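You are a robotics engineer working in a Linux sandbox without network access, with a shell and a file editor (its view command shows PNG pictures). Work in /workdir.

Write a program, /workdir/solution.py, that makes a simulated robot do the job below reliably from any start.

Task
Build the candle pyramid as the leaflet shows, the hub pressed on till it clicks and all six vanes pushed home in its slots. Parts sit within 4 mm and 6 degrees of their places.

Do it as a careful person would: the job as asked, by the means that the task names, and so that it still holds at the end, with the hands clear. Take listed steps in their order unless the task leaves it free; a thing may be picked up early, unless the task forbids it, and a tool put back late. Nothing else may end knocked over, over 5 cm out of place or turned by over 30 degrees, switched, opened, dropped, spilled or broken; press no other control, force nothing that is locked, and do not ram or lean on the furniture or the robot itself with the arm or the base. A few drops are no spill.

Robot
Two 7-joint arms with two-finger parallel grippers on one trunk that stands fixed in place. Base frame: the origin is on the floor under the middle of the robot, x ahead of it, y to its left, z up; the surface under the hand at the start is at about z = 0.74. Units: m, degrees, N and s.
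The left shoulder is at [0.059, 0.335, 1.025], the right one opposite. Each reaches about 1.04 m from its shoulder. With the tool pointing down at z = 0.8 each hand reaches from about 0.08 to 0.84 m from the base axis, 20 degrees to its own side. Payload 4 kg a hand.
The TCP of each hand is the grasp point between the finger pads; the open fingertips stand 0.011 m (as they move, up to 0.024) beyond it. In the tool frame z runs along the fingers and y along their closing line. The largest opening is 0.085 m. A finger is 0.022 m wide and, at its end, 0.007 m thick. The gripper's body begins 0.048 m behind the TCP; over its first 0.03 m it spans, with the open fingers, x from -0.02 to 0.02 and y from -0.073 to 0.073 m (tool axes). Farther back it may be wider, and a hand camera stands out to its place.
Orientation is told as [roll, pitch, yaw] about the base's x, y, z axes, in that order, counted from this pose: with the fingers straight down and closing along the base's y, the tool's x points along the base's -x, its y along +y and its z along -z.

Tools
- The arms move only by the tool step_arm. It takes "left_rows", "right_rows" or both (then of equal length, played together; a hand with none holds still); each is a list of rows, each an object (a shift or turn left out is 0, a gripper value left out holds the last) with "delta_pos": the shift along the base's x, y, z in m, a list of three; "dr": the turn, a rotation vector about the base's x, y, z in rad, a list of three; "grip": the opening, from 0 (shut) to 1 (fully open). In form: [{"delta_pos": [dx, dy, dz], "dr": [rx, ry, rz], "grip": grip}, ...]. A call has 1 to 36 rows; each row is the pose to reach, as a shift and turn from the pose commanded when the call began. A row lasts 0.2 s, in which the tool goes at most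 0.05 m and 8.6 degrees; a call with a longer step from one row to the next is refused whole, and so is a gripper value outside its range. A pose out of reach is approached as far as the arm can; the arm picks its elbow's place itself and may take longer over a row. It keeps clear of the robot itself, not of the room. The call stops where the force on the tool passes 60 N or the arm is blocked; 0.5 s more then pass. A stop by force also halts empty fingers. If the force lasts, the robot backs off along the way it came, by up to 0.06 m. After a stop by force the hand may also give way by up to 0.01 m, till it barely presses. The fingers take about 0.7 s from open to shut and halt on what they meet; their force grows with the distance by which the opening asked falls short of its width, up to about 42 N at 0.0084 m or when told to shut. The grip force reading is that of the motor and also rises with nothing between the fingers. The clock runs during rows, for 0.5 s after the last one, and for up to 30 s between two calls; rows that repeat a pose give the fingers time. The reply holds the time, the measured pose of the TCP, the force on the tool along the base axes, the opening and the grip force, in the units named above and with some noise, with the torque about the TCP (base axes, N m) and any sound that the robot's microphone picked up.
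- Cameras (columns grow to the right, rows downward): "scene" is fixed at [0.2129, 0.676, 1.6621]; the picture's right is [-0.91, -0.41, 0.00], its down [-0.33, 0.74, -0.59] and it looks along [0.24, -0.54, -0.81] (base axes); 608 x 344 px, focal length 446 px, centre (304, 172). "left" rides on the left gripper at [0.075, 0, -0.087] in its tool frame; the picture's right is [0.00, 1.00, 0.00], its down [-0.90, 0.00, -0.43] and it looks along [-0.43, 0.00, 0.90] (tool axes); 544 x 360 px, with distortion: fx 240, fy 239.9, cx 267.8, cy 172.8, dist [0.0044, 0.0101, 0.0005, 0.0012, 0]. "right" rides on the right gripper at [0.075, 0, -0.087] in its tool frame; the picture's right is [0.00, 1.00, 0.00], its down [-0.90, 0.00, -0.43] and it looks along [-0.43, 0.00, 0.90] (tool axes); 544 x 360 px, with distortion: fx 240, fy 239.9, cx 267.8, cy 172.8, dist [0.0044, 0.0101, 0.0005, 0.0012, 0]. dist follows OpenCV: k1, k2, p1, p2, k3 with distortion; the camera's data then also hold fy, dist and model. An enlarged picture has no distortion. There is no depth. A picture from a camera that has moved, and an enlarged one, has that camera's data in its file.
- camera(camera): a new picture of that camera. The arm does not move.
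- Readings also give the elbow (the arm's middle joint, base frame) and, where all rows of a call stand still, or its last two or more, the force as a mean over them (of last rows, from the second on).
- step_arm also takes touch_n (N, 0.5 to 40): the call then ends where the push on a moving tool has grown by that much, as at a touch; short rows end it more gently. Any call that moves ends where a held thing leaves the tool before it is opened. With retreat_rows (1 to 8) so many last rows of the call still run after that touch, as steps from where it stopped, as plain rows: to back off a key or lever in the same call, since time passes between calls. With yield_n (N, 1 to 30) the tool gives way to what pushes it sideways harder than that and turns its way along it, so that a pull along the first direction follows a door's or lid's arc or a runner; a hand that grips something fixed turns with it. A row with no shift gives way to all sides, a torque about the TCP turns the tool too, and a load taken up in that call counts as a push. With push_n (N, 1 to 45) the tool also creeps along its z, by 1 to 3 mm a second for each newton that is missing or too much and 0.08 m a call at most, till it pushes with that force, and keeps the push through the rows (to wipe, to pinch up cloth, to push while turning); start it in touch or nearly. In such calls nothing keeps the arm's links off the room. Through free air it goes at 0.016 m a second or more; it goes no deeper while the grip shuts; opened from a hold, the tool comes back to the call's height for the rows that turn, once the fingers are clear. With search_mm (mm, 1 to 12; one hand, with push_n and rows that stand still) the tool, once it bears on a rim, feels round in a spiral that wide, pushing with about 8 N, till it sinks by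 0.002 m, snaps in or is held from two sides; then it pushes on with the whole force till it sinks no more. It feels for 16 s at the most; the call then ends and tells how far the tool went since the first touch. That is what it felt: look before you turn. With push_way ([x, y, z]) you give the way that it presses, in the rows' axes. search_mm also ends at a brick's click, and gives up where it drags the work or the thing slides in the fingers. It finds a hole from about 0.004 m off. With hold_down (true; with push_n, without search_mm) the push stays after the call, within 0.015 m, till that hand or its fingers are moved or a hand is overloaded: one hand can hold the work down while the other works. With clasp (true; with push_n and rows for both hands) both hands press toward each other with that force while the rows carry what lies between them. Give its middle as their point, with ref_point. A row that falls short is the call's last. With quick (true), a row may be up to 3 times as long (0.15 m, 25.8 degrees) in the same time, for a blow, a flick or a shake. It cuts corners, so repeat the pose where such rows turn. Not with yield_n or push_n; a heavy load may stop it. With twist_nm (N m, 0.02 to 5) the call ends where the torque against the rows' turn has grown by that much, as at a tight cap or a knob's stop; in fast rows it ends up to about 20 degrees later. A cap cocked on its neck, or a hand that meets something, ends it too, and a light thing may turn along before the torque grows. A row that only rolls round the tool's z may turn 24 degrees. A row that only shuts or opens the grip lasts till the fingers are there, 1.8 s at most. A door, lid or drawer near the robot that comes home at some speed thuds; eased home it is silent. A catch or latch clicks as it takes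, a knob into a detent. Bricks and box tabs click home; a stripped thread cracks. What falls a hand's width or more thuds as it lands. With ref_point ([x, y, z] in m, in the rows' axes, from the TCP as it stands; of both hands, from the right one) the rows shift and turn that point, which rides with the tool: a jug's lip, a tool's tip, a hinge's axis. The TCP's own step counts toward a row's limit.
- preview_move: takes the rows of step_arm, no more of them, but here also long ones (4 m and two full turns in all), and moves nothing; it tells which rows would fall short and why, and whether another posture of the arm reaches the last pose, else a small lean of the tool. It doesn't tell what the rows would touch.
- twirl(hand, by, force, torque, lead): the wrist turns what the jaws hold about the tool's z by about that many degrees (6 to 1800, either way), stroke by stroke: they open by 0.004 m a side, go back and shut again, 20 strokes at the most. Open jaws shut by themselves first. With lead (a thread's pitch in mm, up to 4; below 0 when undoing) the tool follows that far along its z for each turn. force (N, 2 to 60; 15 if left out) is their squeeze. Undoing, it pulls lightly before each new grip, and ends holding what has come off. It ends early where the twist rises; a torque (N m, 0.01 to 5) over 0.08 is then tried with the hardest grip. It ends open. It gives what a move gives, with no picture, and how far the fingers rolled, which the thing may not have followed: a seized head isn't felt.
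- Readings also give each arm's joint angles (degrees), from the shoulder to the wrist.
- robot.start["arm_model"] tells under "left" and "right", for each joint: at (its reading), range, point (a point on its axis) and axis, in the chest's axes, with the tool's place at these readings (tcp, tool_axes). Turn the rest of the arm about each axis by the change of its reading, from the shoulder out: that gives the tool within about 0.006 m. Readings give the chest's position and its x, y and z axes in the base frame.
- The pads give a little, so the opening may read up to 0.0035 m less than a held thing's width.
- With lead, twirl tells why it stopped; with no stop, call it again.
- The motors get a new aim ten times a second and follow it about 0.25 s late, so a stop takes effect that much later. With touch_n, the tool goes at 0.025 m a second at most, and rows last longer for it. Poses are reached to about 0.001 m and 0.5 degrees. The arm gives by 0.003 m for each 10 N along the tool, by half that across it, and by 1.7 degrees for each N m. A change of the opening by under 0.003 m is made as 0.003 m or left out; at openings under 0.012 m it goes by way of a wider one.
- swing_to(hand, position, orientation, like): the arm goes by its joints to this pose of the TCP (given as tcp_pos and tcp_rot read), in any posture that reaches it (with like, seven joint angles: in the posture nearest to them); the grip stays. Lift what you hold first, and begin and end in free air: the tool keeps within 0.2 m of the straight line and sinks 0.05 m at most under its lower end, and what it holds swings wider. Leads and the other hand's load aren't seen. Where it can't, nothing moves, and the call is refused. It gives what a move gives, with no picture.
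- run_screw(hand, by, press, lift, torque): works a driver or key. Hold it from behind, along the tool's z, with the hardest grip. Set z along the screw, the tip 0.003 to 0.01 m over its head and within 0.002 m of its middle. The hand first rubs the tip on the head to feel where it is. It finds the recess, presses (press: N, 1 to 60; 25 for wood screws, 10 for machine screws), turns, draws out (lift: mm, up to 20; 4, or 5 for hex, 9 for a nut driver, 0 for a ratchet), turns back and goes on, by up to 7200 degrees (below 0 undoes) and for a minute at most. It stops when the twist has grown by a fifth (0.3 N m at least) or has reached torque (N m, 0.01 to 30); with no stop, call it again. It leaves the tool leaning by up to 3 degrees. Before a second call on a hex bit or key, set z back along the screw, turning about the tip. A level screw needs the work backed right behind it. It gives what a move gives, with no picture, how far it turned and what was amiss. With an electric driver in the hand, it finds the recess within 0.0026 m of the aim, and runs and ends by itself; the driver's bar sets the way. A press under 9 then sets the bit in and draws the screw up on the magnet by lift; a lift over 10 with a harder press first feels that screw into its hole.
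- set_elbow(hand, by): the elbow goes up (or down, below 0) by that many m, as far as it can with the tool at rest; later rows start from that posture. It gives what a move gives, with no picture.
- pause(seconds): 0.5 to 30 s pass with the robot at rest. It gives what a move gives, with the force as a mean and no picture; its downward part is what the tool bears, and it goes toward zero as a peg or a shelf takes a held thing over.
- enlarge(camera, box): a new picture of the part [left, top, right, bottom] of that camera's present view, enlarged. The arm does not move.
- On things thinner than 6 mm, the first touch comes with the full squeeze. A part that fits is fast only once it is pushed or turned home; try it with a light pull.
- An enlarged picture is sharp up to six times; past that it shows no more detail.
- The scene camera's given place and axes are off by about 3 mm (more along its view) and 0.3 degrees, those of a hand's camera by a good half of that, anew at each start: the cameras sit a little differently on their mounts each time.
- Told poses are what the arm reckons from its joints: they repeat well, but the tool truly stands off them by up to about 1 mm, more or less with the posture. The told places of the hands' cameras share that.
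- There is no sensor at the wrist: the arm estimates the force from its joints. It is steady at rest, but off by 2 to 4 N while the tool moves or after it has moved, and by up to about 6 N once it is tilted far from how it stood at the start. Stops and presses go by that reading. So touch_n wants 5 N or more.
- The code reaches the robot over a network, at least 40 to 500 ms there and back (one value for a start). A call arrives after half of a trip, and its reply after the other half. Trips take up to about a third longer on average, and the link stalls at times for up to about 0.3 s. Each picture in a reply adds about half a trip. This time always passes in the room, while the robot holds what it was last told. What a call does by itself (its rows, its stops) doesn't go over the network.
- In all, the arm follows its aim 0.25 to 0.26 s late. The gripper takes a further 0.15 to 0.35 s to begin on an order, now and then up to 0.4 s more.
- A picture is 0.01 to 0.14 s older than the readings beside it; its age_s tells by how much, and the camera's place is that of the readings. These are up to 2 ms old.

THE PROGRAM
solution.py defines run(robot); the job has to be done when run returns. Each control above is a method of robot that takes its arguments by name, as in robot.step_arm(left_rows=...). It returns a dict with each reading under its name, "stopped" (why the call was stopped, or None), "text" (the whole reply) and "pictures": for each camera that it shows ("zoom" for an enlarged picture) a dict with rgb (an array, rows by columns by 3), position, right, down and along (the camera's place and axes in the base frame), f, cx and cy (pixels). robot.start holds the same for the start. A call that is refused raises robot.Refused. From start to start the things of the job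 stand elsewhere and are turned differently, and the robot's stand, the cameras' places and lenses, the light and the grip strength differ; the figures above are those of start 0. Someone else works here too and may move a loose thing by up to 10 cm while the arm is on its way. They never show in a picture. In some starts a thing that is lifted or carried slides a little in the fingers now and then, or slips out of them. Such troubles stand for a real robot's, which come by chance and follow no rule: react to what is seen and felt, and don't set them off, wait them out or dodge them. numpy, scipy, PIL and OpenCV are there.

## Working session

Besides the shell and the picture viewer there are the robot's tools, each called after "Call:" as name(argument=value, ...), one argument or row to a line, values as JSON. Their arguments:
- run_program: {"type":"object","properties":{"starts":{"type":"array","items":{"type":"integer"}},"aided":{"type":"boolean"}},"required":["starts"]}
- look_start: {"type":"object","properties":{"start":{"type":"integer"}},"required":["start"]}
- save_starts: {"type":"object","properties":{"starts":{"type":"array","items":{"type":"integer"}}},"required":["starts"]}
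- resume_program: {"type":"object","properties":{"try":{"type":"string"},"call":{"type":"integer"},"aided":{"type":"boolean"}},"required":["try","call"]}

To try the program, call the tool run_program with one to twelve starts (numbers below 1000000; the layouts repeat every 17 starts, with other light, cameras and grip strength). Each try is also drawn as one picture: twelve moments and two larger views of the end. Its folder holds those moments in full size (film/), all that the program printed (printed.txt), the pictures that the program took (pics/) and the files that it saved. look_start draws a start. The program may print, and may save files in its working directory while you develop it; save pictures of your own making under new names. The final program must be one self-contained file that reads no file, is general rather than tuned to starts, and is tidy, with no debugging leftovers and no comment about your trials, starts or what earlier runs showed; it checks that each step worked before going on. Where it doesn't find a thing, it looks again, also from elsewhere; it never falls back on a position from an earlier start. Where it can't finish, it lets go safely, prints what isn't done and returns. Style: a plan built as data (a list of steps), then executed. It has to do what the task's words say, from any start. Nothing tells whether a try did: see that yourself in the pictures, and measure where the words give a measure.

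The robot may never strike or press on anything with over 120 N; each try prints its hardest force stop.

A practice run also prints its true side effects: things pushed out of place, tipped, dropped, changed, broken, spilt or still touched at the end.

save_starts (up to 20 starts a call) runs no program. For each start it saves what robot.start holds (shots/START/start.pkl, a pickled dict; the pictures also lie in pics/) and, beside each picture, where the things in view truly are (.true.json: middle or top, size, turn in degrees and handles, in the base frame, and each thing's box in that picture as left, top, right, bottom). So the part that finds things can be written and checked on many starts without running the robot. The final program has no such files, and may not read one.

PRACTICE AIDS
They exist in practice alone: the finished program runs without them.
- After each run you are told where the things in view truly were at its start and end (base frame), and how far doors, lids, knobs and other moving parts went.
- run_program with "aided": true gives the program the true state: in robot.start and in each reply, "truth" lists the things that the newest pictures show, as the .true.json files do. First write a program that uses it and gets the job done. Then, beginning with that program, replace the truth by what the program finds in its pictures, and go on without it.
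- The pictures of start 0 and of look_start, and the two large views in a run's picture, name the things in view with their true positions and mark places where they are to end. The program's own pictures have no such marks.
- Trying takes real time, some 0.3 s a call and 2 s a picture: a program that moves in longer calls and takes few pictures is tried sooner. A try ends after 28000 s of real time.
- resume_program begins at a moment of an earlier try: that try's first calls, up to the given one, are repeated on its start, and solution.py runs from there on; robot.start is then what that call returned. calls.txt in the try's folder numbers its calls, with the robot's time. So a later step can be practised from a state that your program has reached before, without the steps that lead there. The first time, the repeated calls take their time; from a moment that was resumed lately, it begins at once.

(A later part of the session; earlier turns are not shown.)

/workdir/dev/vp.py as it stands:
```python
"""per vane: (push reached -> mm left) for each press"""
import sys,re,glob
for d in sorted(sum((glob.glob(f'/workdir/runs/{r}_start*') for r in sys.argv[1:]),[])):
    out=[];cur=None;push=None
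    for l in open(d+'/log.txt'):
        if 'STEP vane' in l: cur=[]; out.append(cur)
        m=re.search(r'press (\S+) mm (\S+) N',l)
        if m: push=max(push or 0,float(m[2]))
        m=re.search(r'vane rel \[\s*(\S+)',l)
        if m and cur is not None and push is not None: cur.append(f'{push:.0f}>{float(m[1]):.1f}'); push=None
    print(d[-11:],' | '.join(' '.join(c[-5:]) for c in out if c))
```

```bash
cd /workdir && python3 dev/sm.py 040 2>&1 | cut -c1-220 | head -80
```

```text
040_start68 [833 1406s c129] vanes 0.1/31 -0.1/38 0.3/34 0.1/35 0.2/36 -0.1/33 | turn 0.4,-0.8,0° tree 0.3,0.5,0° skep 0.9,0.4,0° post 0.7,-0.7,0° cros 0.7,-1.2,0° cand 0.4,-0.5,1° hub 0.6,1.0,0°
040_start69 [1060 1995s c164] vanes -0.2/29 -0.2/32 0.2/30 0.2/30 0.5/29 | turn 0.4,-0.2,0° tree 0.7,0.6,2° skep 1.0,1.1,0° post 0.7,1.6,0° cros 0.3,-1.1,0° cand 0.3,2.5,2° hub 0.3,0.9,0°
   [105 243s] touch tree [ 1.06 -0.13  4.97]
   [116 278s] tree: the tree does not sit in its seat | in build_in < carry_out < work < run < run < <module> < _run_co
   [127 300s] tree: the tree is not where it seemed to be | in inspect < fetch < carry_out < work < run < run < <module> < 
   [225 527s] touch post [ 0.38 -0.41  5.87]
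   [239 556s] touch post [ 0.38 -0.13  4.7 ]
   [406 892s] touch candle [-1.08  0.53 10.42]
   [417 911s] touch candle [-0.84  1.05  9.4 ]
   [938 1702s] vane: the right hand did not get through: stopped in row 4 (right hand): the held thing left the tool; the commanded pose is now
   [981 1795s] vane: the vane is not seen in the fingers | in find_in_hand < hand_over < carry_out < work < run < run < <m
   [985 1808s] vane: the vane is not seen in the fingers | in find_in_hand < hand_over < carry_out < work < run < run < <m
   [987 1810s] vane: the vane is not seen in the fingers | in find_in_hand < hand_over < carry_out < work < run < run < <m
   [989 1814s] vane: the vane is not seen in the fingers | in find_in_hand < hand_over < carry_out < work < run < run < <m
   [991 1816s] vane: the vane is not seen in the fingers | in find_in_hand < hand_over < carry_out < work < run < run < <m
   [999 1838s] vane: the vane is not where it was | in grasp < _logged_grasp < hand_over < carry_out < work < run <
040_start70 [860 1478s c93] vanes -0.0/35 0.3/33 0.2/36 -0.2/30 -0.1/33 0.3/31 | turn 0.3,-0.2,0° tree 0.5,0.1,0° skep 0.1,0.6,0° post 0.4,-1.4,0° cros 0.9,-1.7,0° cand 0.8,0.9,1° hub 0.5,-0.3,0°
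040_start71 [1023 1558s c130] vanes 0.2/34 0.2/29 2.4/19 -0.1/45 -0.0/33 0.4/35 | turn 0.4,-0.2,0° tree 0.3,0.9,1° skep 0.6,0.6,0° post 0.5,-0.9,0° cros 0.3,-1.6,0° cand 0.4,0.6,1° hub 0.5,0.7,0°
   [533 864s] vane: there is no free way for the vane | in go_to_seat < bring < slot_in < carry_out < work < run < run 
   [548 903s] vane: the vane has to be grasped anew | in hand_over < carry_out < work < run < run < <module> < _run_c
   [566 944s] vane: the fingers missed the vane | in grasp < _logged_grasp < pick_up < <genexpr> < fetch < carry_
   [611 1033s] vane: there is no free way for the vane | in go_to_seat < bring < slot_in < carry_out < work < run < run 
040_start72 [955 1421s c113] vanes 0.2/33 -0.1/34 0.7/38 0.3/36 0.0/39 -0.7/34 | turn 0.9,-0.6,0° tree 0.1,0.7,0° skep 0.7,1.1,0° post 0.6,-1.1,0° cros 0.8,-1.7,0° cand 0.6,1.1,1° hub 0.3,0.5,0°
040_start73 [916 1420s c102] vanes -1.1/31 -0.4/33 -0.3/27 -0.2/37 0.1/40 -0.2/36 | turn 0.3,-0.1,0° tree 0.5,0.3,0° skep 0.4,0.8,0° post 1.0,-1.1,0° cros 0.6,-1.9,0° cand 0.3,0.9,1° hub 0.5,-0.2,0°
040_start74 [939 1748s c112] vanes 0.1/33 -0.0/34 -0.2/29 -0.1/29 -0.1/40 -0.1/35 | turn 0.7,-0.4,0° tree 0.5,0.7,0° skep 0.1,-0.1,0° post 0.7,-1.4,0° cros 0.6,-1.6,0° cand 0.6,0.5,0° hub 0.1,0.2,0°
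040_start75 [987 1460s c99] vanes -0.4/35 0.1/32 -0.2/38 -0.6/34 -0.1/35 0.2/32 | turn 0.2,-0.7,0° tree 0.1,0.5,1° skep 0.9,0.6,0° post 0.4,-1.0,0° cros 0.9,-1.6,0° cand 0.6,0.7,1° hub 0.4,-0.1,0°
```

```bash
cd /workdir && wc -l src/* && python3 dev/vp.py 040 2>&1 | cut -c1-200 | head -40
```

```text
   294 src/s1_geometry.py
   125 src/s2_shapes.py
   224 src/s3_fit.py
   232 src/s4_search.py
   257 src/s5_arms.py
   324 src/s6_cell.py
   353 src/s7_plan.py
   635 src/s8_job.py
  2444 total
040_start68 8>9.7 26>-0.1 3>-0.9 31>0.1 | 8>8.5 27>4.0 38>2.6 39>-0.1 | 11>12.9 26>2.5 34>0.3 | 9>9.3 26>0.3 36>0.1 | 6>10.3 24>1.0 36>0.2 | 9>7.9 26>0.8 33>-0.1
040_start69 12>14.2 10>10.2 30>4.6 28>1.8 27>-0.2 | 11>14.8 18>1.0 28>0.1 32>-0.2 | 11>15.3 12>6.9 30>3.6 30>0.2 | 10>10.4 27>3.8 31>1.8 30>0.2 | 10>13.1 8>8.1 30>3.0 30>0.5
040_start70 5>8.4 23>0.5 35>-0.0 | 8>9.3 20>0.2 33>0.3 | 6>10.2 18>2.6 34>1.6 37>0.2 | 8>6.3 15>0.1 31>-0.2 | 8>7.6 22>0.3 34>-0.1 | 6>10.1 26>2.9 32>0.3
040_start71 9>7.6 20>4.2 34>0.2 | 6>8.8 18>0.7 29>0.2 | 10>14.7 9>7.8 19>2.4 | 11>11.2 20>3.9 37>3.2 45>1.6 45>-0.1 | 6>7.8 17>2.7 33>-0.0 | 10>18.1 14>18.4 10>12.2 24>0.8 35>0.4
040_start72 8>8.4 30>5.3 33>4.7 33>0.2 | 6>9.7 29>6.2 34>5.6 34>-0.1 | 28>1.4 38>0.6 2>0.6 2>0.8 35>0.7 | 10>12.9 29>3.1 36>2.3 36>0.3 | 9>8.0 30>6.0 36>4.6 40>0.0 | 7>10.5 29>0.2 1>0.0 34>-0.7
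040_start73 7>9.1 24>2.1 9>2.8 32>-1.1 | 14>14.8 16>3.8 28>1.1 34>1.1 29>-0.4 | 16>14.5 16>7.0 26>-0.1 28>-0.3 | 8>6.9 26>2.1 33>1.7 38>-0.2 | 9>5.7 26>2.8 38>2.0 40>0.1 | 10>9.4 26>3.7 37>2.7 36>-0.2
040_start74 12>14.9 10>6.4 18>0.2 33>0.1 | 10>14.7 11>7.7 22>-0.1 35>-0.0 | 8>10.0 24>2.5 30>1.2 29>-0.2 | 11>12.9 19>0.3 30>-0.1 | 10>14.6 8>8.4 22>3.5 36>2.1 40>-0.1 | 10>8.7 22>2.5 35>-0.1
040_start75 12>17.2 8>10.3 30>0.3 35>-0.4 | 20>8.4 30>4.1 32>3.8 29>2.8 33>0.1 | 16>14.6 19>7.7 31>4.5 35>1.8 39>-0.2 | 16>17.9 11>11.8 33>0.9 22>0.2 34>-0.6 | 9>6.7 32>2.8 36>-0.1 | 10>15.0 18>4.6 30
```

```bash
cd /workdir && cat src/s8_job.py | head -330
```

```text
# ---------------------------------------------------------------- building

PATIENCE = 12
# Shut fingers that stand no wider than this hold nothing.
EMPTY = 1.2 * MM
# The push down on the hub that keeps the base from sliding off under it while a vane is pushed in.
BEARING_DOWN = 18
# A vane that firm pushes move no farther counts as home if it is measured this near to it.
HOME = 1.4 * MM
# How far to the side of a slot's measured middle the tang is tried, one after the other.
PROBES = np.array([0, 1.1, -1.1, 2.1, -2.1, 0.5, -0.5]) * MM


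def shifted_about(pose, *distances):
    return [moved(pose, [x, y, 0]) for distance in distances for x, y in ring(distance, int(distance / MM))]


class Handler(Planner):
    """Picks parts up, carries them and lets them go."""

    def holder(self):
        return next((arm for arm in self.arms if arm.held), None)

    @staticmethod
    def grasp_of(arm):
        return Grasp(inverse(arm.grip), arm.width)

    def onward(self, arm, step):
        """The way by which the arm can build in the part that it holds, if there is one. A vane has to be held by its faces."""
        if step.kind == "vane" and arm.width > GRASPS["vane"][0].width:
            return None
        return self.way_to_seat(arm, step, self.grasp_of(arm), *self.choices(step, arm.held), arm.pose, arm.joints)

    def fetch(self, step):
        """Picks up a part for the step, a stray one first, and returns the arm that holds it."""
        parts = [thing for thing in self.things if thing.kind == step.kind and not thing.built]
        for part in parts:
            if not part.sure:
                self.inspect(part)
        strays, kept = [part for part in parts if not part.host], [part for part in parts if part.host]
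        for group in [[stray] for stray in strays] + [kept] * bool(kept):
            if any(self.pick_up(planner, step, group) for planner in (self.direct_plans, self.relay_plans, self.shift_plans)):
                return self.holder()
            if group != kept and (self.failures < 6 or self.failures % 2):
                self.drag(group[0])
        if strays:
            self.clear_round(strays[0])
        (strays or kept)[0].sure = False
        raise Trouble(f"no grasp of the {step.kind} is free")

    def pick_up(self, planner, step, parts):
        """Lifts one of the parts by the best of a planner's ways, and tells whether there was one."""
        plans = [plan for arm in self.arms for plan in itertools.islice(planner(arm, step, parts), 2)]
        if plans:
            _, arm, part, grasp = min(plans, key=lambda plan: plan[0])
            self.park(self.other(arm))
            self.grasp(arm, part, grasp)
            self.lift(arm)
        return bool(plans)

    def lift(self, arm):
        """Lifts the held part. One that slides till it hangs by its thin end is put back for a better grasp."""
        part, tool, opening = arm.held, arm.pose, arm.opening
        part.origin = part.pose
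        self.slide(arm, moved(tool, UP * LIFT), stride=0.008)
        self.check_hold(arm)
        if arm.opening < opening - 0.004 and not self.failures:
            self.slide(arm, tool, stride=0.005, touch_n=6)
            part.pose, part.sure = part.origin, False
            self.let_go(arm)
            raise Trouble(f"the {part.kind} has slid in the fingers")

    def drag(self, part):
        """Draws a part that no grasp can get at into the open, if there is a way, and has the step begun anew then."""
        plans = [plan for arm in self.arms for plan in itertools.islice(self.drag_plans(arm, part), 3)]
        if plans:
            _, arm, tool, by, gone = min(plans, key=lambda plan: plan[0])
            self.park(self.other(arm))
            self.set_fingers(arm, 0)
            self.travel(arm, backed(tool, APPROACH))
            self.slide(arm, backed(tool, 0.01))
            self.slide(arm, moved(tool, -UP * 0.003), stride=0.003, touch_n=6)
            shares = np.linspace(0, 1, 4 + int(length(by) / 0.008))
            self.step({arm: [moved(arm.pose, by * share) for share in shares]}, push_n=7, push_way=[0, 0, -1])
            part.pose, part.sure = moved(part.pose, gone), False
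            self.slide(arm, moved(arm.pose, UP * LIFT), stride=0.006)
            raise Trouble(f"the {part.kind} has to be grasped anew")

    def clear_round(self, part):
        """Takes the nearest part of a tray that may be in the way of a stray one aside, and has the step begun anew then."""
        apart = {thing: length((thing.middle() - part.middle())[:2]) for thing in self.things if thing.host and not thing.built}
        for thing in sorted(apart, key=apart.get):
            if apart[thing] < 0.07 + part.shape.reach and self.pick_up(self.shift_plans, None, [thing]):
                self.set_down(self.holder())
                raise Trouble(f"the {part.kind} has to be grasped anew")

    def grasp(self, arm, part, grasp):
        self.set_fingers(arm, grasp.width + grasp.room)
        self.travel(arm, backed(part.pose @ grasp.pose, APPROACH))
        loose = freedom([2.5, 2.5, 1], [2, 2, 2], shift(*part.middle()))
        part.sure = self.measure(part, [self.look(arm, part.corners())], loose, 0.007)
        if not part.sure:
            (part.host or part).sure = False
            raise Trouble(f"the {part.kind} is not where it was")
        tool = part.pose @ grasp.pose
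        self.slide(arm, backed(tool, 0.6 * APPROACH))
        if self.slide(arm, tool, touch_n=10) and length(arm.pose[:3, 3] - tool[:3, 3]) > 0.003:
            part.sure = False
            self.slide(arm, backed(tool, APPROACH))
            raise Trouble(f"something is in the way of the fingers at the {part.kind}")
        if grasp.sink:
            self.slide(arm, moved(tool, -UP * grasp.sink))
        self.set_fingers(arm, 0)
        if not max(grasp.width - 0.009, EMPTY) < arm.opening < grasp.width + 0.006:
            part.sure = False
            self.let_go(arm)
            raise Trouble(f"the fingers missed the {part.kind}")
        arm.held, arm.grip, arm.width, part.host = part, inverse(grasp.pose), grasp.width, None

    @staticmethod
    def check_hold(arm):
        if arm.opening < EMPTY:
            raise Trouble(f"the {arm.held.kind} is not in the fingers")

    def let_go(self, arm):
        """Opens the fingers a little and draws them back."""
        arm.held = None
        self.set_fingers(arm, arm.opening + ROOM_TO_LET_GO)
        self.slide(arm, backed(arm.pose, APPROACH))

    def find_in_hand(self, arm, views):
        """Measures how the held part sits in the fingers, in which it may have slid or swung."""
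        part, pads = arm.held, backed(arm.pose, -0.012)
        slips = [moved(part.pose, pads[:3, 1] * aside * MM) for aside in (-1.5, 1.5, -3, 3)]
        down = unit(pads[:3, 1] * pads[2, 1] - UP)
        slides = [0 * down] + [way * far * MM for way in [pads[:3, 2]] + [down] * (angle(down, pads[:3, 2]) > 20) for far in (8, 17, 26)]
        slips += [moved(pads @ turn("y", swing) @ inverse(pads) @ part.pose, by)
                  for swing, by in itertools.product(sorted(range(-45, 46, 9), key=abs), slides)]
        firm = freedom([1, 0.4, 1], [0.7, 0.6, 1], pads) if part.kind in ("post", "candle") else None
        if not self.measure(part, views, freedom([2.5, 0.5, 2.5], [1.5, 4, 2], pads), 0.007, slips, firm):
            raise Trouble(f"the {part.kind} is not seen in the fingers")

    def hand_over(self, giver, step):
        """Passes the held part to the other hand and returns that arm, or else lays it down for a new grasp."""
        part, taker = giver.held, self.other(giver)
        self.park(taker)
        self.find_in_hand(giver, [self.look(giver, part.corners())])
        meeting = self.meeting(giver, step, part, self.grasp_of(giver), giver.pose, giver.joints)
        if not meeting:
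            self.set_down(giver)
            raise Trouble(f"the {part.kind} has to be grasped anew")
        self.play(giver, meeting[1])
        self.check_hold(giver)
        self.find_in_hand(giver, [self.look(giver, part.corners())])
        self.grasp(taker, part, meeting[0])
        self.let_go(giver)
        self.park(giver)
        return taker

    def go_to_seat(self, arm, step, seats, things):
        """Carries the held part in front of the best of the seats, and returns that."""
        way = self.way_to_seat(arm, step, self.grasp_of(arm), seats, things, arm.pose, arm.joints, ahead=False)
        if not way:
            raise Trouble(f"there is no free way for the {step.kind}")
        self.play(arm, way[1])
        self.check_hold(arm)
        return way[0]

    def bring(self, arm, step, seats, things, sight):
        """Goes in front of a seat and sights it, anew if the part turns out to have slid, and returns the seat."""
        for _ in range(4):
            seat, grip = self.go_to_seat(arm, step, seats, things), arm.grip
            sight(seat)
            by, rotation = between(grip, arm.grip)
            if length(by) < 0.006 and length(rotation) < 0.07:
                return seat
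        raise Trouble(f"the {step.kind} keeps sliding in the fingers")

    def set_down(self, arm):
        """Lays the held part on a free place of the table."""
        part, step, things = arm.held, Step(arm.held.kind, None, [], 0.005), self.without(arm.held)
        places = next((places for places in self.spare_places(arm)
                       if self.way_to_seat(arm, step, self.grasp_of(arm), places, things, arm.pose, arm.joints, ahead=False)), None)
        if not places:
            raise Trouble(f"there is no free place for the {part.kind}")
        place = self.go_to_seat(arm, step, places, things)
        self.slide(arm, place @ inverse(arm.grip), stride=0.005, touch_n=6)
        part.sure = False
        self.let_go(arm)


class Stacker(Handler):
    """Builds in the parts that go in from above."""

    @staticmethod
    def play_of(host):
        if host.kind == "base":
            return freedom([2, 2, 0.5], [0.1, 0.1, 1], host.pose)
        return freedom([1, 1, 0.5], [2, 2, 5], host.pose)

    def true_up(self, turntable):
        """Measures how the turntable is turned and how it leans."""
        views, start = self.look_round(turntable, 0.005), aligned(turntable.pose, UP)
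        match = fit_turned("turntable", start, views, lambda pose: self.play_of(turntable), self.without(turntable), 0.006)
        if match.quality < SEEN:
            self.first("base").sure = False
            raise Trouble("the turntable is not where it was")
        self.relocate(turntable, match.pose)
        cross = self.first("cross")
        if cross.built:
            self.measure(cross, views, freedom([1, 1, 1], [0.5, 0.5, 1], cross.pose))

    def sight(self, arm, host, seat, twice):
        """Measures the held part and what takes it in one picture, and in one of the other hand's where that helps."""
        part, base = arm.held, self.first("base")
        around = carry(host.pose @ seat, [(x, y, 0.01) for x, y in ring(0.08 if part.kind in ("turntable", "cross") else 0.05, 8)])
        corners = part.corners()
        views = [self.look(arm, np.r_[corners[corners[:, 2] < corners[:, 2].min() + 0.1], around])]
        if twice or abs(unit(views[0].camera[:3, 3] - part.middle()) @ part.pose[:3, 2]) > 0.9:
            views = self.peer(self.other(arm), part, 0.04, views)
            self.park(self.other(arm))
        self.find_in_hand(arm, views)
        if part.kind == "hub":
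            cross = self.first("cross")
            match = fit(cross.shape, cross.pose, views, freedom([2, 2, 0.5], [0.3, 0.3, 1], cross.pose), self.without(cross))
            base.sure = match.quality >= SEEN
            self.relocate(base, moved(base.pose, base.sure * (match.pose - cross.pose)[:3, 3]))
        else:
            base.sure = self.measure(host, views, self.play_of(host), 0.005, shifted_about(host.pose, 0.007))
        if not base.sure:
            raise Trouble(f"the {host.kind} is not where it was")

    def thread(self, arm, tool):
        """Slips the cross over the tip of the shaft and leads it down to the posts."""
        turntable, cross = self.first("turntable"), arm.held
        self.measure(turntable, [self.look(arm, turntable.corners())], self.play_of(turntable))
        tip = carry(turntable.pose, UP * SHAFT_TOP * MM)
        over = moved(tool, tip - carry(tool @ arm.grip, cross.shape.middle) + UP * CROSS_TOP * MM / 2)
        self.slide(arm, moved(over, UP * 0.004))
        return not (self.slide(arm, moved(over, -UP * 0.008), stride=0.003, touch_n=6)
                    or self.slide(arm, moved(tool, UP * 0.016), stride=0.005, touch_n=8))

    def lower(self, arm, step, seat, feel):
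        """Lowers the held part into its seat, and tells whether it got there.

        If told to feel, it feels round for the seat, and is content with a part that has entered and can sink by itself.
        """
        tool = self.seat_pose(step, seat) @ inverse(arm.grip)
        if not (self.thread(arm, tool) if step.kind == "cross" else self.steer(arm, moved(tool, UP * (step.depth + 0.004)), touch_n=10)):
            return False
        self.heard = ""
        self.slide(arm, moved(tool, UP * (-0.006 if step.pushes else 0.0005)), stride=0.003, touch_n=8)
        self.check_hold(arm)
        note("touch", step.kind, (arm.pose[:3, 3] - tool[:3, 3]) / MM)
        entered = (TENON * MM if step.kind == "cross" else step.depth) - 0.005
        if feel and (arm.pose - tool)[2, 3] > entered:
            self.step({arm: [arm.pose] * 8}, push_n=10, push_way=[0, 0, -1], search_mm=3)
        if (arm.pose - tool)[2, 3] > (entered if feel else min(entered, 0.006)):
            return False
        place = arm.pose
        for force in step.pushes:
            self.step({arm: [moved(place, UP * (arm.pose - place)[2, 3])] * 8}, push_n=force, push_way=[0, 0, -1])
            note("pushed", step.kind, force, (arm.pose[:3, 3] - tool[:3, 3]) / MM, self.heard)
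            if "snap" in self.heard if step.kind == "hub" else (arm.pose - tool)[2, 3] < 0.001:
                break
        self.slide(arm, moved(place, UP * (arm.pose - place)[2, 3]))
        if step.kind == "hub" and "snap" not in self.heard:
            self.flaws.append("the hub's click")
        return feel or step.kind == "hub" or (arm.pose - tool)[2, 3] < 0.0035

    def build_in(self, arm, step):
        """Sets the held part into a seat from above, lets go, and checks that it sits there."""
        part, host = arm.held, self.first(step.host)
        for attempt in range(4):
            seat = self.bring(arm, step, *self.choices(step, part), lambda seat: self.sight(arm, host, seat, attempt % 2))
            if self.lower(arm, step, seat, feel=attempt > 0):
                views = [self.look(arm, part.corners())]
                if not step.pushes:
                    self.measure(part, views, freedom([1.5] * 3, [1.5, 6, 1.5], backed(arm.pose, -0.012)), 0.007)
                if step.pushes or length((part.pose - host.pose @ seat)[:3, 3]) < 0.0035:
                    break
            self.slide(arm, moved(arm.pose, UP * (step.depth + step.hover - (part.pose - host.pose @ seat)[2, 3])), stride=0.008)
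        else:
            raise Trouble(f"the {step.kind} does not go into its seat")
        self.let_go(arm)
        views.append(self.look(arm, part.corners()))
        part.pose = host.pose @ seat
        loose = freedom([0.7, 0.7, 2], [1.5, 1.5, 2], part.pose)
        part.sure = self.measure(part, views[1:], loose) or self.measure(part, self.look_round(part, 0.01), loose)
        note("left at", show(inverse(host.pose @ seat) @ part.pose))
        if not part.sure:
            raise Trouble(f"the {step.kind} does not sit in its seat")
        part.host, part.built = host, True


class Builder(Stacker):
    """Fits the vanes, works through the plan, and sets right what goes wrong."""

    def __init__(self, robot):
        super().__init__(robot)
        self.anchor, self.unladen, self.aside, self.flaws = None, 0.0, 0.3 * MM, []

    def gauge_hub(self, views, loose, strays=(0.006,)):
        """Measures the hub. Where it stands farther out than the shaft's play lets it, the base has slid."""
        hub, base, before = self.first("hub"), self.first("base"), self.first("hub").pose
        if not self.measure(hub, views, loose, 0.007, shifted_about(before, *strays)):
            base.sure = False
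            raise Trouble("the hub is not where it was")
        pose, off = hub.pose, (hub.pose - self.first("cross").pose)[:3, 3] * [1, 1, 0]
        self.relocate(hub, before)
        self.relocate(base, moved(base.pose, unit(off) * max(length(off) - SHAFT_PLAY * MM, 0)))
        self.turn_rotor_to(pose)

    def gauge_rotor(self, arm):
        """Measures the hub with the vanes that it has, however it has turned."""
        hub, *vanes = self.rotor()
        self.relocate(hub, upright(*hub.pose[:3, 3], heading(hub.pose[:3, 0])))
        blades = [solid for vane in vanes for solid in vane_solids(inverse(hub.pose) @ vane.pose)]
        views = [self.look(arm, carry(hub.pose, [(x, y, 0.013) for x, y in ring(0.12 if vanes else 0.04, 12)]))]
        self.gauge_hub(views, freedom([2, 2, 0.5], [0.5, 0.5, 1], hub.pose), (0.006, 0.014, 0.022))
        shape, telling, reach = (Shape(blades), vanes, 0.007) if vanes else (TURNS["hub"][0], [hub], 0.003)
        loose, span = freedom([0.5] * 3, [0.5, 0.5, 2.5], hub.pose), 180 if 0 < len(vanes) < 6 else 30
        fits = {yaw: fit(shape, hub.pose @ turn("z", yaw), views, loose, self.without(*telling), reach) for yaw in range(-span, span, 6)}
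        yaw = max(fits, key=lambda yaw: max(fits[yaw].quality - 0.25, 0.01) * fits[yaw].count * (1 - min(abs(yaw), 60) / 400))
        self.turn_rotor_to(fits[yaw].pose)

    def turn_rotor_to(self, pose):
        """Moves the hub in the model, and turns the turntable along."""
```

```bash
cd /workdir && sed -n 331,640p src/s8_job.py
```

```text
        hub, turntable = self.first("hub"), self.first("turntable")
        self.relocate(turntable, turntable.pose @ turn("z", heading(pose[:3, 0]) - heading(hub.pose[:3, 0])))
        self.relocate(hub, pose)

    def take_knob(self, arm, hold):
        """Brings the open fingers round the hub's knob."""
        hub = self.first("hub")
        offset = hold[:3, 3] - hub.pose[:3, 3]
        self.set_fingers(arm, KNOB + ROOM_TO_GRASP)
        self.travel(arm, backed(hold, 0.06))
        self.gauge_rotor(arm)
        hold = moved(hold, hub.pose[:3, 3] + offset - hold[:3, 3])
        self.slide(arm, backed(hold, 0.03))
        if self.slide(arm, hold, touch_n=8) and (arm.pose - hold)[2, 3] > 0.003:
            raise Trouble("something is in the way of the fingers at the hub")

    def turn_rotor(self, arm, degrees):
        """Turns the hub by its knob, stroke by stroke, and leaves the open fingers as they stood."""
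        hub, rest, strokes = self.first("hub"), arm.pose, int(np.ceil(abs(degrees) / 65)) * (abs(degrees) > 3)
        axis = shift(*hub.pose[:3, 3])

        def arc(first, last):
            yaws = np.linspace(first, last, int(abs(last - first) / 6.5) + 2)[1:]
            return [axis @ turn("z", yaw) @ inverse(axis) @ rest for yaw in yaws]

        yaw, stroke = 0, degrees / max(strokes, 1)
        first = -stroke if arm.follow(arm.joints, arc(0, -stroke)) else 0
        for _ in range(strokes):
            self.step({arm: arc(yaw, first)})
            self.set_fingers(arm, KNOB - 0.003)
            self.step({arm: arc(first, first + stroke)})
            self.turn_rotor_to(hub.pose @ turn("z", stroke))
            self.set_fingers(arm, KNOB + ROOM_TO_LET_GO)
            yaw = first + stroke
        self.step({arm: arc(yaw, 0)})

    def sight_hub(self, vane):
        """Measures the hub in a picture of each hand, and returns these."""
        hub = self.first("hub")
        views = [self.look(arm, np.r_[hub.corners(), vane.corners()]) for arm in self.arms]
        self.gauge_hub(views, freedom([2, 2, 1], [1, 1, 3], hub.pose))
        return views

    def standing_out(self, vane, seat):
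        """Measures how far a vane that is at its slot, or in it, is from home. One that is let go shows how the hub is turned."""
        views, hub, best = self.sight_hub(vane), self.first("hub"), None
        for yaw in (0, -5, 5, -10, 10, -15, 15) if vane.built else (0,):
            for out in (0, 6, 12, 18) if not best or best.quality < WELL_SEEN else ():
                pose = hub.pose @ turn("z", yaw) @ seat @ shift(out * MM)
                match = fit(vane.shape, pose, views, freedom([2.5, 1, 1], [2, 3, 3], pose @ shift(0.01)), self.without(vane), 0.01)
                best = match if not best or match.quality > best.quality else best
        if best.quality < SEEN:
            raise Trouble("the vane is not at its slot")
        if vane.built:
            self.turn_rotor_to(hub.pose @ turn("z", heading(best.pose[:3, 0]) - heading((hub.pose @ seat)[:3, 0])))
        self.relocate(vane, best.pose)
        note("vane rel", (inverse(hub.pose @ seat) @ vane.pose)[:3, 3] / MM, np.degrees(between(np.eye(4), inverse(hub.pose @ seat) @ vane.pose)[1]), "%.2f" % best.quality, "yaw %.1f" % heading(hub.pose[:3, 0]))
        return (inverse(hub.pose @ seat) @ vane.pose)[0, 3]

    def strayed(self, holder):
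        """How far to the side the hand on the hub is from where it took hold."""
        return (holder.pose - self.anchor)[:3, 3] * [1, 1, 0]

    def bear_down(self, holder, force):
        """Has the hand on the hub press down that hard."""
        for _ in range(3):
            missing = np.clip(force - (holder.force[2] - self.unladen), -20, 20)
            if abs(missing) > 5:
                self.step({holder: [moved(holder.pose, -UP * missing * 0.45 * MM * share) for share in (0.25, 0.5, 0.75, 1)]})

    def press(self, arm, goal, way, limit):
        """Drives a hand toward the goal till it pushes that hard, while the other one keeps the hub in its place.

        Both arms give under the push, so they are steered against that, and are then let back together.
        The pushing hand yields to a force from the side. Returns the push that was reached.
        """
        holder, calm = self.other(arm), arm.force
        rest, given = holder.pose, {hand: np.zeros(6) for hand in self.arms}
        for _ in range(30):
            target, strayed = moved(goal, (holder.pose - rest)[:3, 3]), self.strayed(holder)
            left, push = (target - arm.pose)[:3, 3] @ way, (calm - arm.force) @ way
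            note("press", "%.1f mm %.1f N" % (left / MM, push), "side %.1f" % length(np.cross(calm - arm.force, way)), "hub", strayed / MM, "down %.0f" % (holder.force[2] - self.unladen))
            if left < 0.001 or push > limit:
                break
            side, stride = arm.force - calm + push * way, min(left, 0.003)
            back = strayed * (length(strayed) > 0.0007) + way * stride / 2 * (push > 5)
            aims = {arm: moved(target, unit(side) * 0.0005 * max(length(side) - 2.5, 0) - way * (left - stride)),
                    holder: moved(rest, (holder.pose - rest)[:3, 3] - back) if length(back) else holder.pose}
            if self.step({hand: [aim] * 2 for hand, aim in aims.items()})["stopped"]:
                given = {hand: np.zeros(6) for hand in self.arms}
                break
            for hand, aim in aims.items():
                given[hand] += np.concatenate(between(hand.pose, aim))
        if push > 4:
            back = np.r_[self.strayed(holder), 0, 0, 0]
            self.step({hand: [moved(hand.pose, *np.split(-(given[hand] + back) * share, 2)) for share in np.linspace(0.2, 1, 5)]
                       for hand in self.arms})
        note("eased", arm.force - calm, holder.force, (holder.pose - self.anchor)[:3, 3] / MM)
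        self.bear_down(holder, BEARING_DOWN)
        return push

    def find_slot(self, arm, step, seat):
        """Feels for the slot with the held vane under a light push, and returns how far from home it is then."""
        vane, out = arm.held, self.way_out(step, seat)
        try:
            for aside in self.aside + PROBES:
                front = seat @ shift(step.depth + 0.0025, 0, aside)
                for _ in range(3):
                    if length((vane.pose - self.seat_pose(step, front))[:3, 3]) > 0.0008:
                        self.steer(arm, self.seat_pose(step, front) @ inverse(arm.grip))
                        self.find_in_hand(arm, self.sight_hub(vane))
                note("TRY", aside / MM, (inverse(self.seat_pose(step, seat)) @ vane.pose)[:3, 3] / MM)
                for force in (10, 19):
                    self.press(arm, self.seat_pose(step, front) @ shift(-0.011) @ inverse(arm.grip), -out, force)
                    self.check_hold(arm)
                    left = self.standing_out(vane, seat)
                    if left < step.depth - 0.005:
                        self.aside = (self.aside + (inverse(self.seat_pose(step, seat)) @ vane.pose)[2, 3]) / 2 + 0.1 * MM
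                        return left
                    if left > step.depth - 0.002:
                        break
            raise Trouble("the vane does not go into its slot")
        except Trouble:
            self.slide(arm, moved(arm.pose, out * 0.025))
            raise

    def push_home(self, arm, step, seat, left):
        """Pushes the vane on as far as the grip bears, and then by its end with the shut fingers."""
        vane, out, flaw = arm.held, self.way_out(step, seat), "a vane's last millimetres"
        self.press(arm, moved(arm.pose, -out * (left + 0.004)), -out, 29)
        arm.held, vane.host, vane.built, vane.pose = None, self.first("hub"), True, self.seat_pose(step, seat)
        self.flaws.append(flaw)
        self.set_fingers(arm, arm.width + ROOM_TO_LET_GO)
        self.slide(arm, moved(arm.pose, out * 0.065))
        left = self.standing_out(vane, seat)
        self.set_fingers(arm, 0)
        for attempt, force in enumerate(step.pushes):
            route = self.route(arm, *vane.pose @ shift(0.008) @ [*np.roll(PUSHERS[:3], -attempt, axis=0), *PUSHERS[3:]])
            if not route:
                break
            self.play(arm, route)
            push = self.press(arm, moved(arm.pose, -vane.pose[:3, 0] * (left + 0.022)), -vane.pose[:3, 0], force)
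            self.slide(arm, moved(arm.pose, vane.pose[:3, 0] * 0.02))
            before, left = left, self.standing_out(vane, seat)
            if push > 22 and (left < 0.0005 or (attempt and before - 0.0004 < left < HOME)):
                break
        vane.pose = self.seat_pose(step, seat)
        if left < HOME:
            self.flaws.remove(flaw)

    def slot_in(self, arm, step):
        """One hand turns a free slot toward the other and holds the hub, while that one pushes its vane home."""
        hub, vane, holder, way = self.first("hub"), arm.held, self.other(arm), self.onward(arm, step)
        if not way:
            raise Trouble("there is no free way for the vane")
        if arm.sign * arm.pose[1, 3] < 0:
            self.park(arm)
        station = heading(self.way_out(step, way[0]))
        self.take_knob(holder, self.counter_hold(arm, step, way[0])[1])
        turns = [(wrapped(station - heading(self.way_out(step, seat))), seat) for seat in self.free_seats(step)]
        degrees, slot = min(turns, key=lambda option: abs(option[0]))
        self.turn_rotor(holder, degrees)
        self.set_fingers(holder, 0)
        self.unladen = holder.force[2]
        try:
            self.bear_down(holder, BEARING_DOWN)
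            self.anchor = holder.pose
            self.gauge_hub([self.look(holder, hub.corners())], freedom([1.5, 1.5, 0.5], [0.5, 0.5, 3], hub.pose))
            seat = self.bring(arm, step, [slot @ own for own in SYMMETRIES["vane"]], self.without(vane),
                              lambda seat: self.find_in_hand(arm, self.sight_hub(vane)))
            self.push_home(arm, step, seat, self.find_slot(arm, step, seat))
        finally:
            self.bear_down(holder, 0)
            self.let_go(holder)

    def line_up(self):
        """Turns the finished rotor till the figures stand in line with two posts, as the leaflet shows them."""
        holds = {arm: self.on_knob(arm, range(0, 360, 30)) for arm in self.arms}
        arm = min(holds, key=lambda arm: holds[arm][0])
        self.park(self.other(arm))
        self.park(arm)
        self.take_knob(arm, holds[arm][1])
        self.turn_rotor(arm, wrapped(heading(self.first("base").pose[:3, 0]) - heading(self.first("turntable").pose[:3, 0]), 90))
        self.let_go(arm)
        self.gauge_rotor(arm)

    def look_over(self):
        """Checks from all round that the parts still sit where they were built in."""
        fence, views = Thing("fence", self.first("base").pose, Shape([Lathe("wood", [(0, 125), (250, 145)])])), []
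        for arm in self.arms:
            self.park(arm)
        self.things.append(fence)
        try:
            for arm in self.arms:
                views = self.peer(arm, fence, 0, self.peer(arm, fence, 0, views))
                self.park(arm)
        finally:
            self.things.remove(fence)
        self.measure(self.first("turntable"), views, self.play_of(self.first("turntable")))
        for part in [thing for thing in self.things if thing.kind in ("tree", "skep", "candle", "vane") and views]:
            if self.is_gone(part, views) and self.is_gone(part, self.look_round(part, 0.02)):
                self.things.remove(part)
                raise Trouble(f"a {part.kind} has left its seat")

    def is_gone(self, part, views):
        """Whether the views show the place of a built part without it, however its carrier has turned."""
        axis = part.host.pose
        for yaw in sorted(range(-20, 21, 4), key=abs) if part.kind != "candle" else (0,):
            pose = axis @ turn("z", yaw) @ inverse(axis) @ part.pose
            match = fit(part.shape, pose, views, freedom([2] * 3, [2] * 3, pose), self.without(part), 0.007)
            note("audit", part.kind, yaw, "%.2f" % match.quality, match.count)
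            if match.quality > 0.27 or match.count < 60:
                return False
        return True

    # ---- the whole job

    def to_do(self):
        """The steps of the plan that are not done."""
        built = collections.Counter(thing.kind for thing in self.things if thing.built)
        return [step for k, step in enumerate(PLAN) if [other.kind for other in PLAN[:k]].count(step.kind) >= built[step.kind]]

    def stage(self):
        return self.surveyed, len(self.to_do())

    def take_stock(self):
        """Looks for the base or a tray that may have been moved, and for the parts that have gone astray."""
        missing = collections.Counter(step.kind for step in PLAN) - collections.Counter(thing.kind for thing in self.things)
        doubtful = [thing for thing in self.things if thing.kind in FURNITURE and not thing.sure]
        views = self.overview() if missing or doubtful else []
        for thing in doubtful:
            self.locate(thing, views)
        for kind in missing.elements():
            self.spot(kind, views)

    def give_up_on(self, part):
        """A part that slipped out close to where it was picked up is looked for there first; else it is struck from the model."""
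        if part.origin is not None and length((part.pose - part.origin)[:3, 3]) < 0.06:
            part.pose, part.sure, part.origin = part.origin, False, None
        else:
            self.things.remove(part)

    def recover(self, wanted):
        """Takes note of a lost part, lays down a held one unless it is of the wanted kind, and takes both hands out of the way."""
        for arm in self.arms:
            if arm.held:
                self.set_fingers(arm, 0)
                if arm.opening < EMPTY or self.other(arm).held:
                    part, arm.held = arm.held, None
                    if self.other(arm).held is not part:
                        self.give_up_on(part)
        for arm in sorted(self.arms, key=lambda arm: bool(arm.held)):
            if arm.held and arm.held.kind != wanted:
                self.set_down(arm)
            elif not arm.held and arm.opening < WIDEST - 0.02:
                self.set_fingers(arm, arm.opening + ROOM_TO_LET_GO)
            self.park(arm)

    def carry_out(self, step):
        self.take_stock()
        if step.host == "turntable":
            self.true_up(self.first("turntable"))
        arm = self.holder() or self.fetch(step)
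        if not self.onward(arm, step):
            arm = self.hand_over(arm, step)
        (self.slot_in if step.host == "hub" else self.build_in)(arm, step)

    def work(self):
        """Works through the plan till it is done, or till one step has failed too often."""
        failures, trouble = collections.Counter(), None
        while failures[self.stage()] < PATIENCE:
            steps, stage = self.to_do(), self.stage()
            self.failures = failures[stage]
            try:
                if trouble:
                    self.recover(steps[0].kind if steps and (self.failures % 4 or steps[0].kind == "vane") else None)
                trouble = None
                if not self.surveyed:
                    self.survey()
                elif steps:
                    self.carry_out(steps[0])
                else:
                    self.take_stock()
                    self.line_up()
                    self.look_over()
                    return
            except Trouble as latest:
                trouble = latest
                failures[stage] += 1
        print(f"Given up: {trouble}.")

    def finish(self):
        """Leaves the hands empty and clear."""
        for _ in range(3):
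            with contextlib.suppress(Trouble):
                return self.recover(None)


def run(robot):
    builder = Builder(robot)
    builder.work()
    builder.finish()
    left = collections.Counter(step.kind for step in builder.to_do())
    if left or builder.flaws:
        print("Not done:", ", ".join([f"{count} x {kind}" for kind, count in left.items()] + builder.flaws))
```

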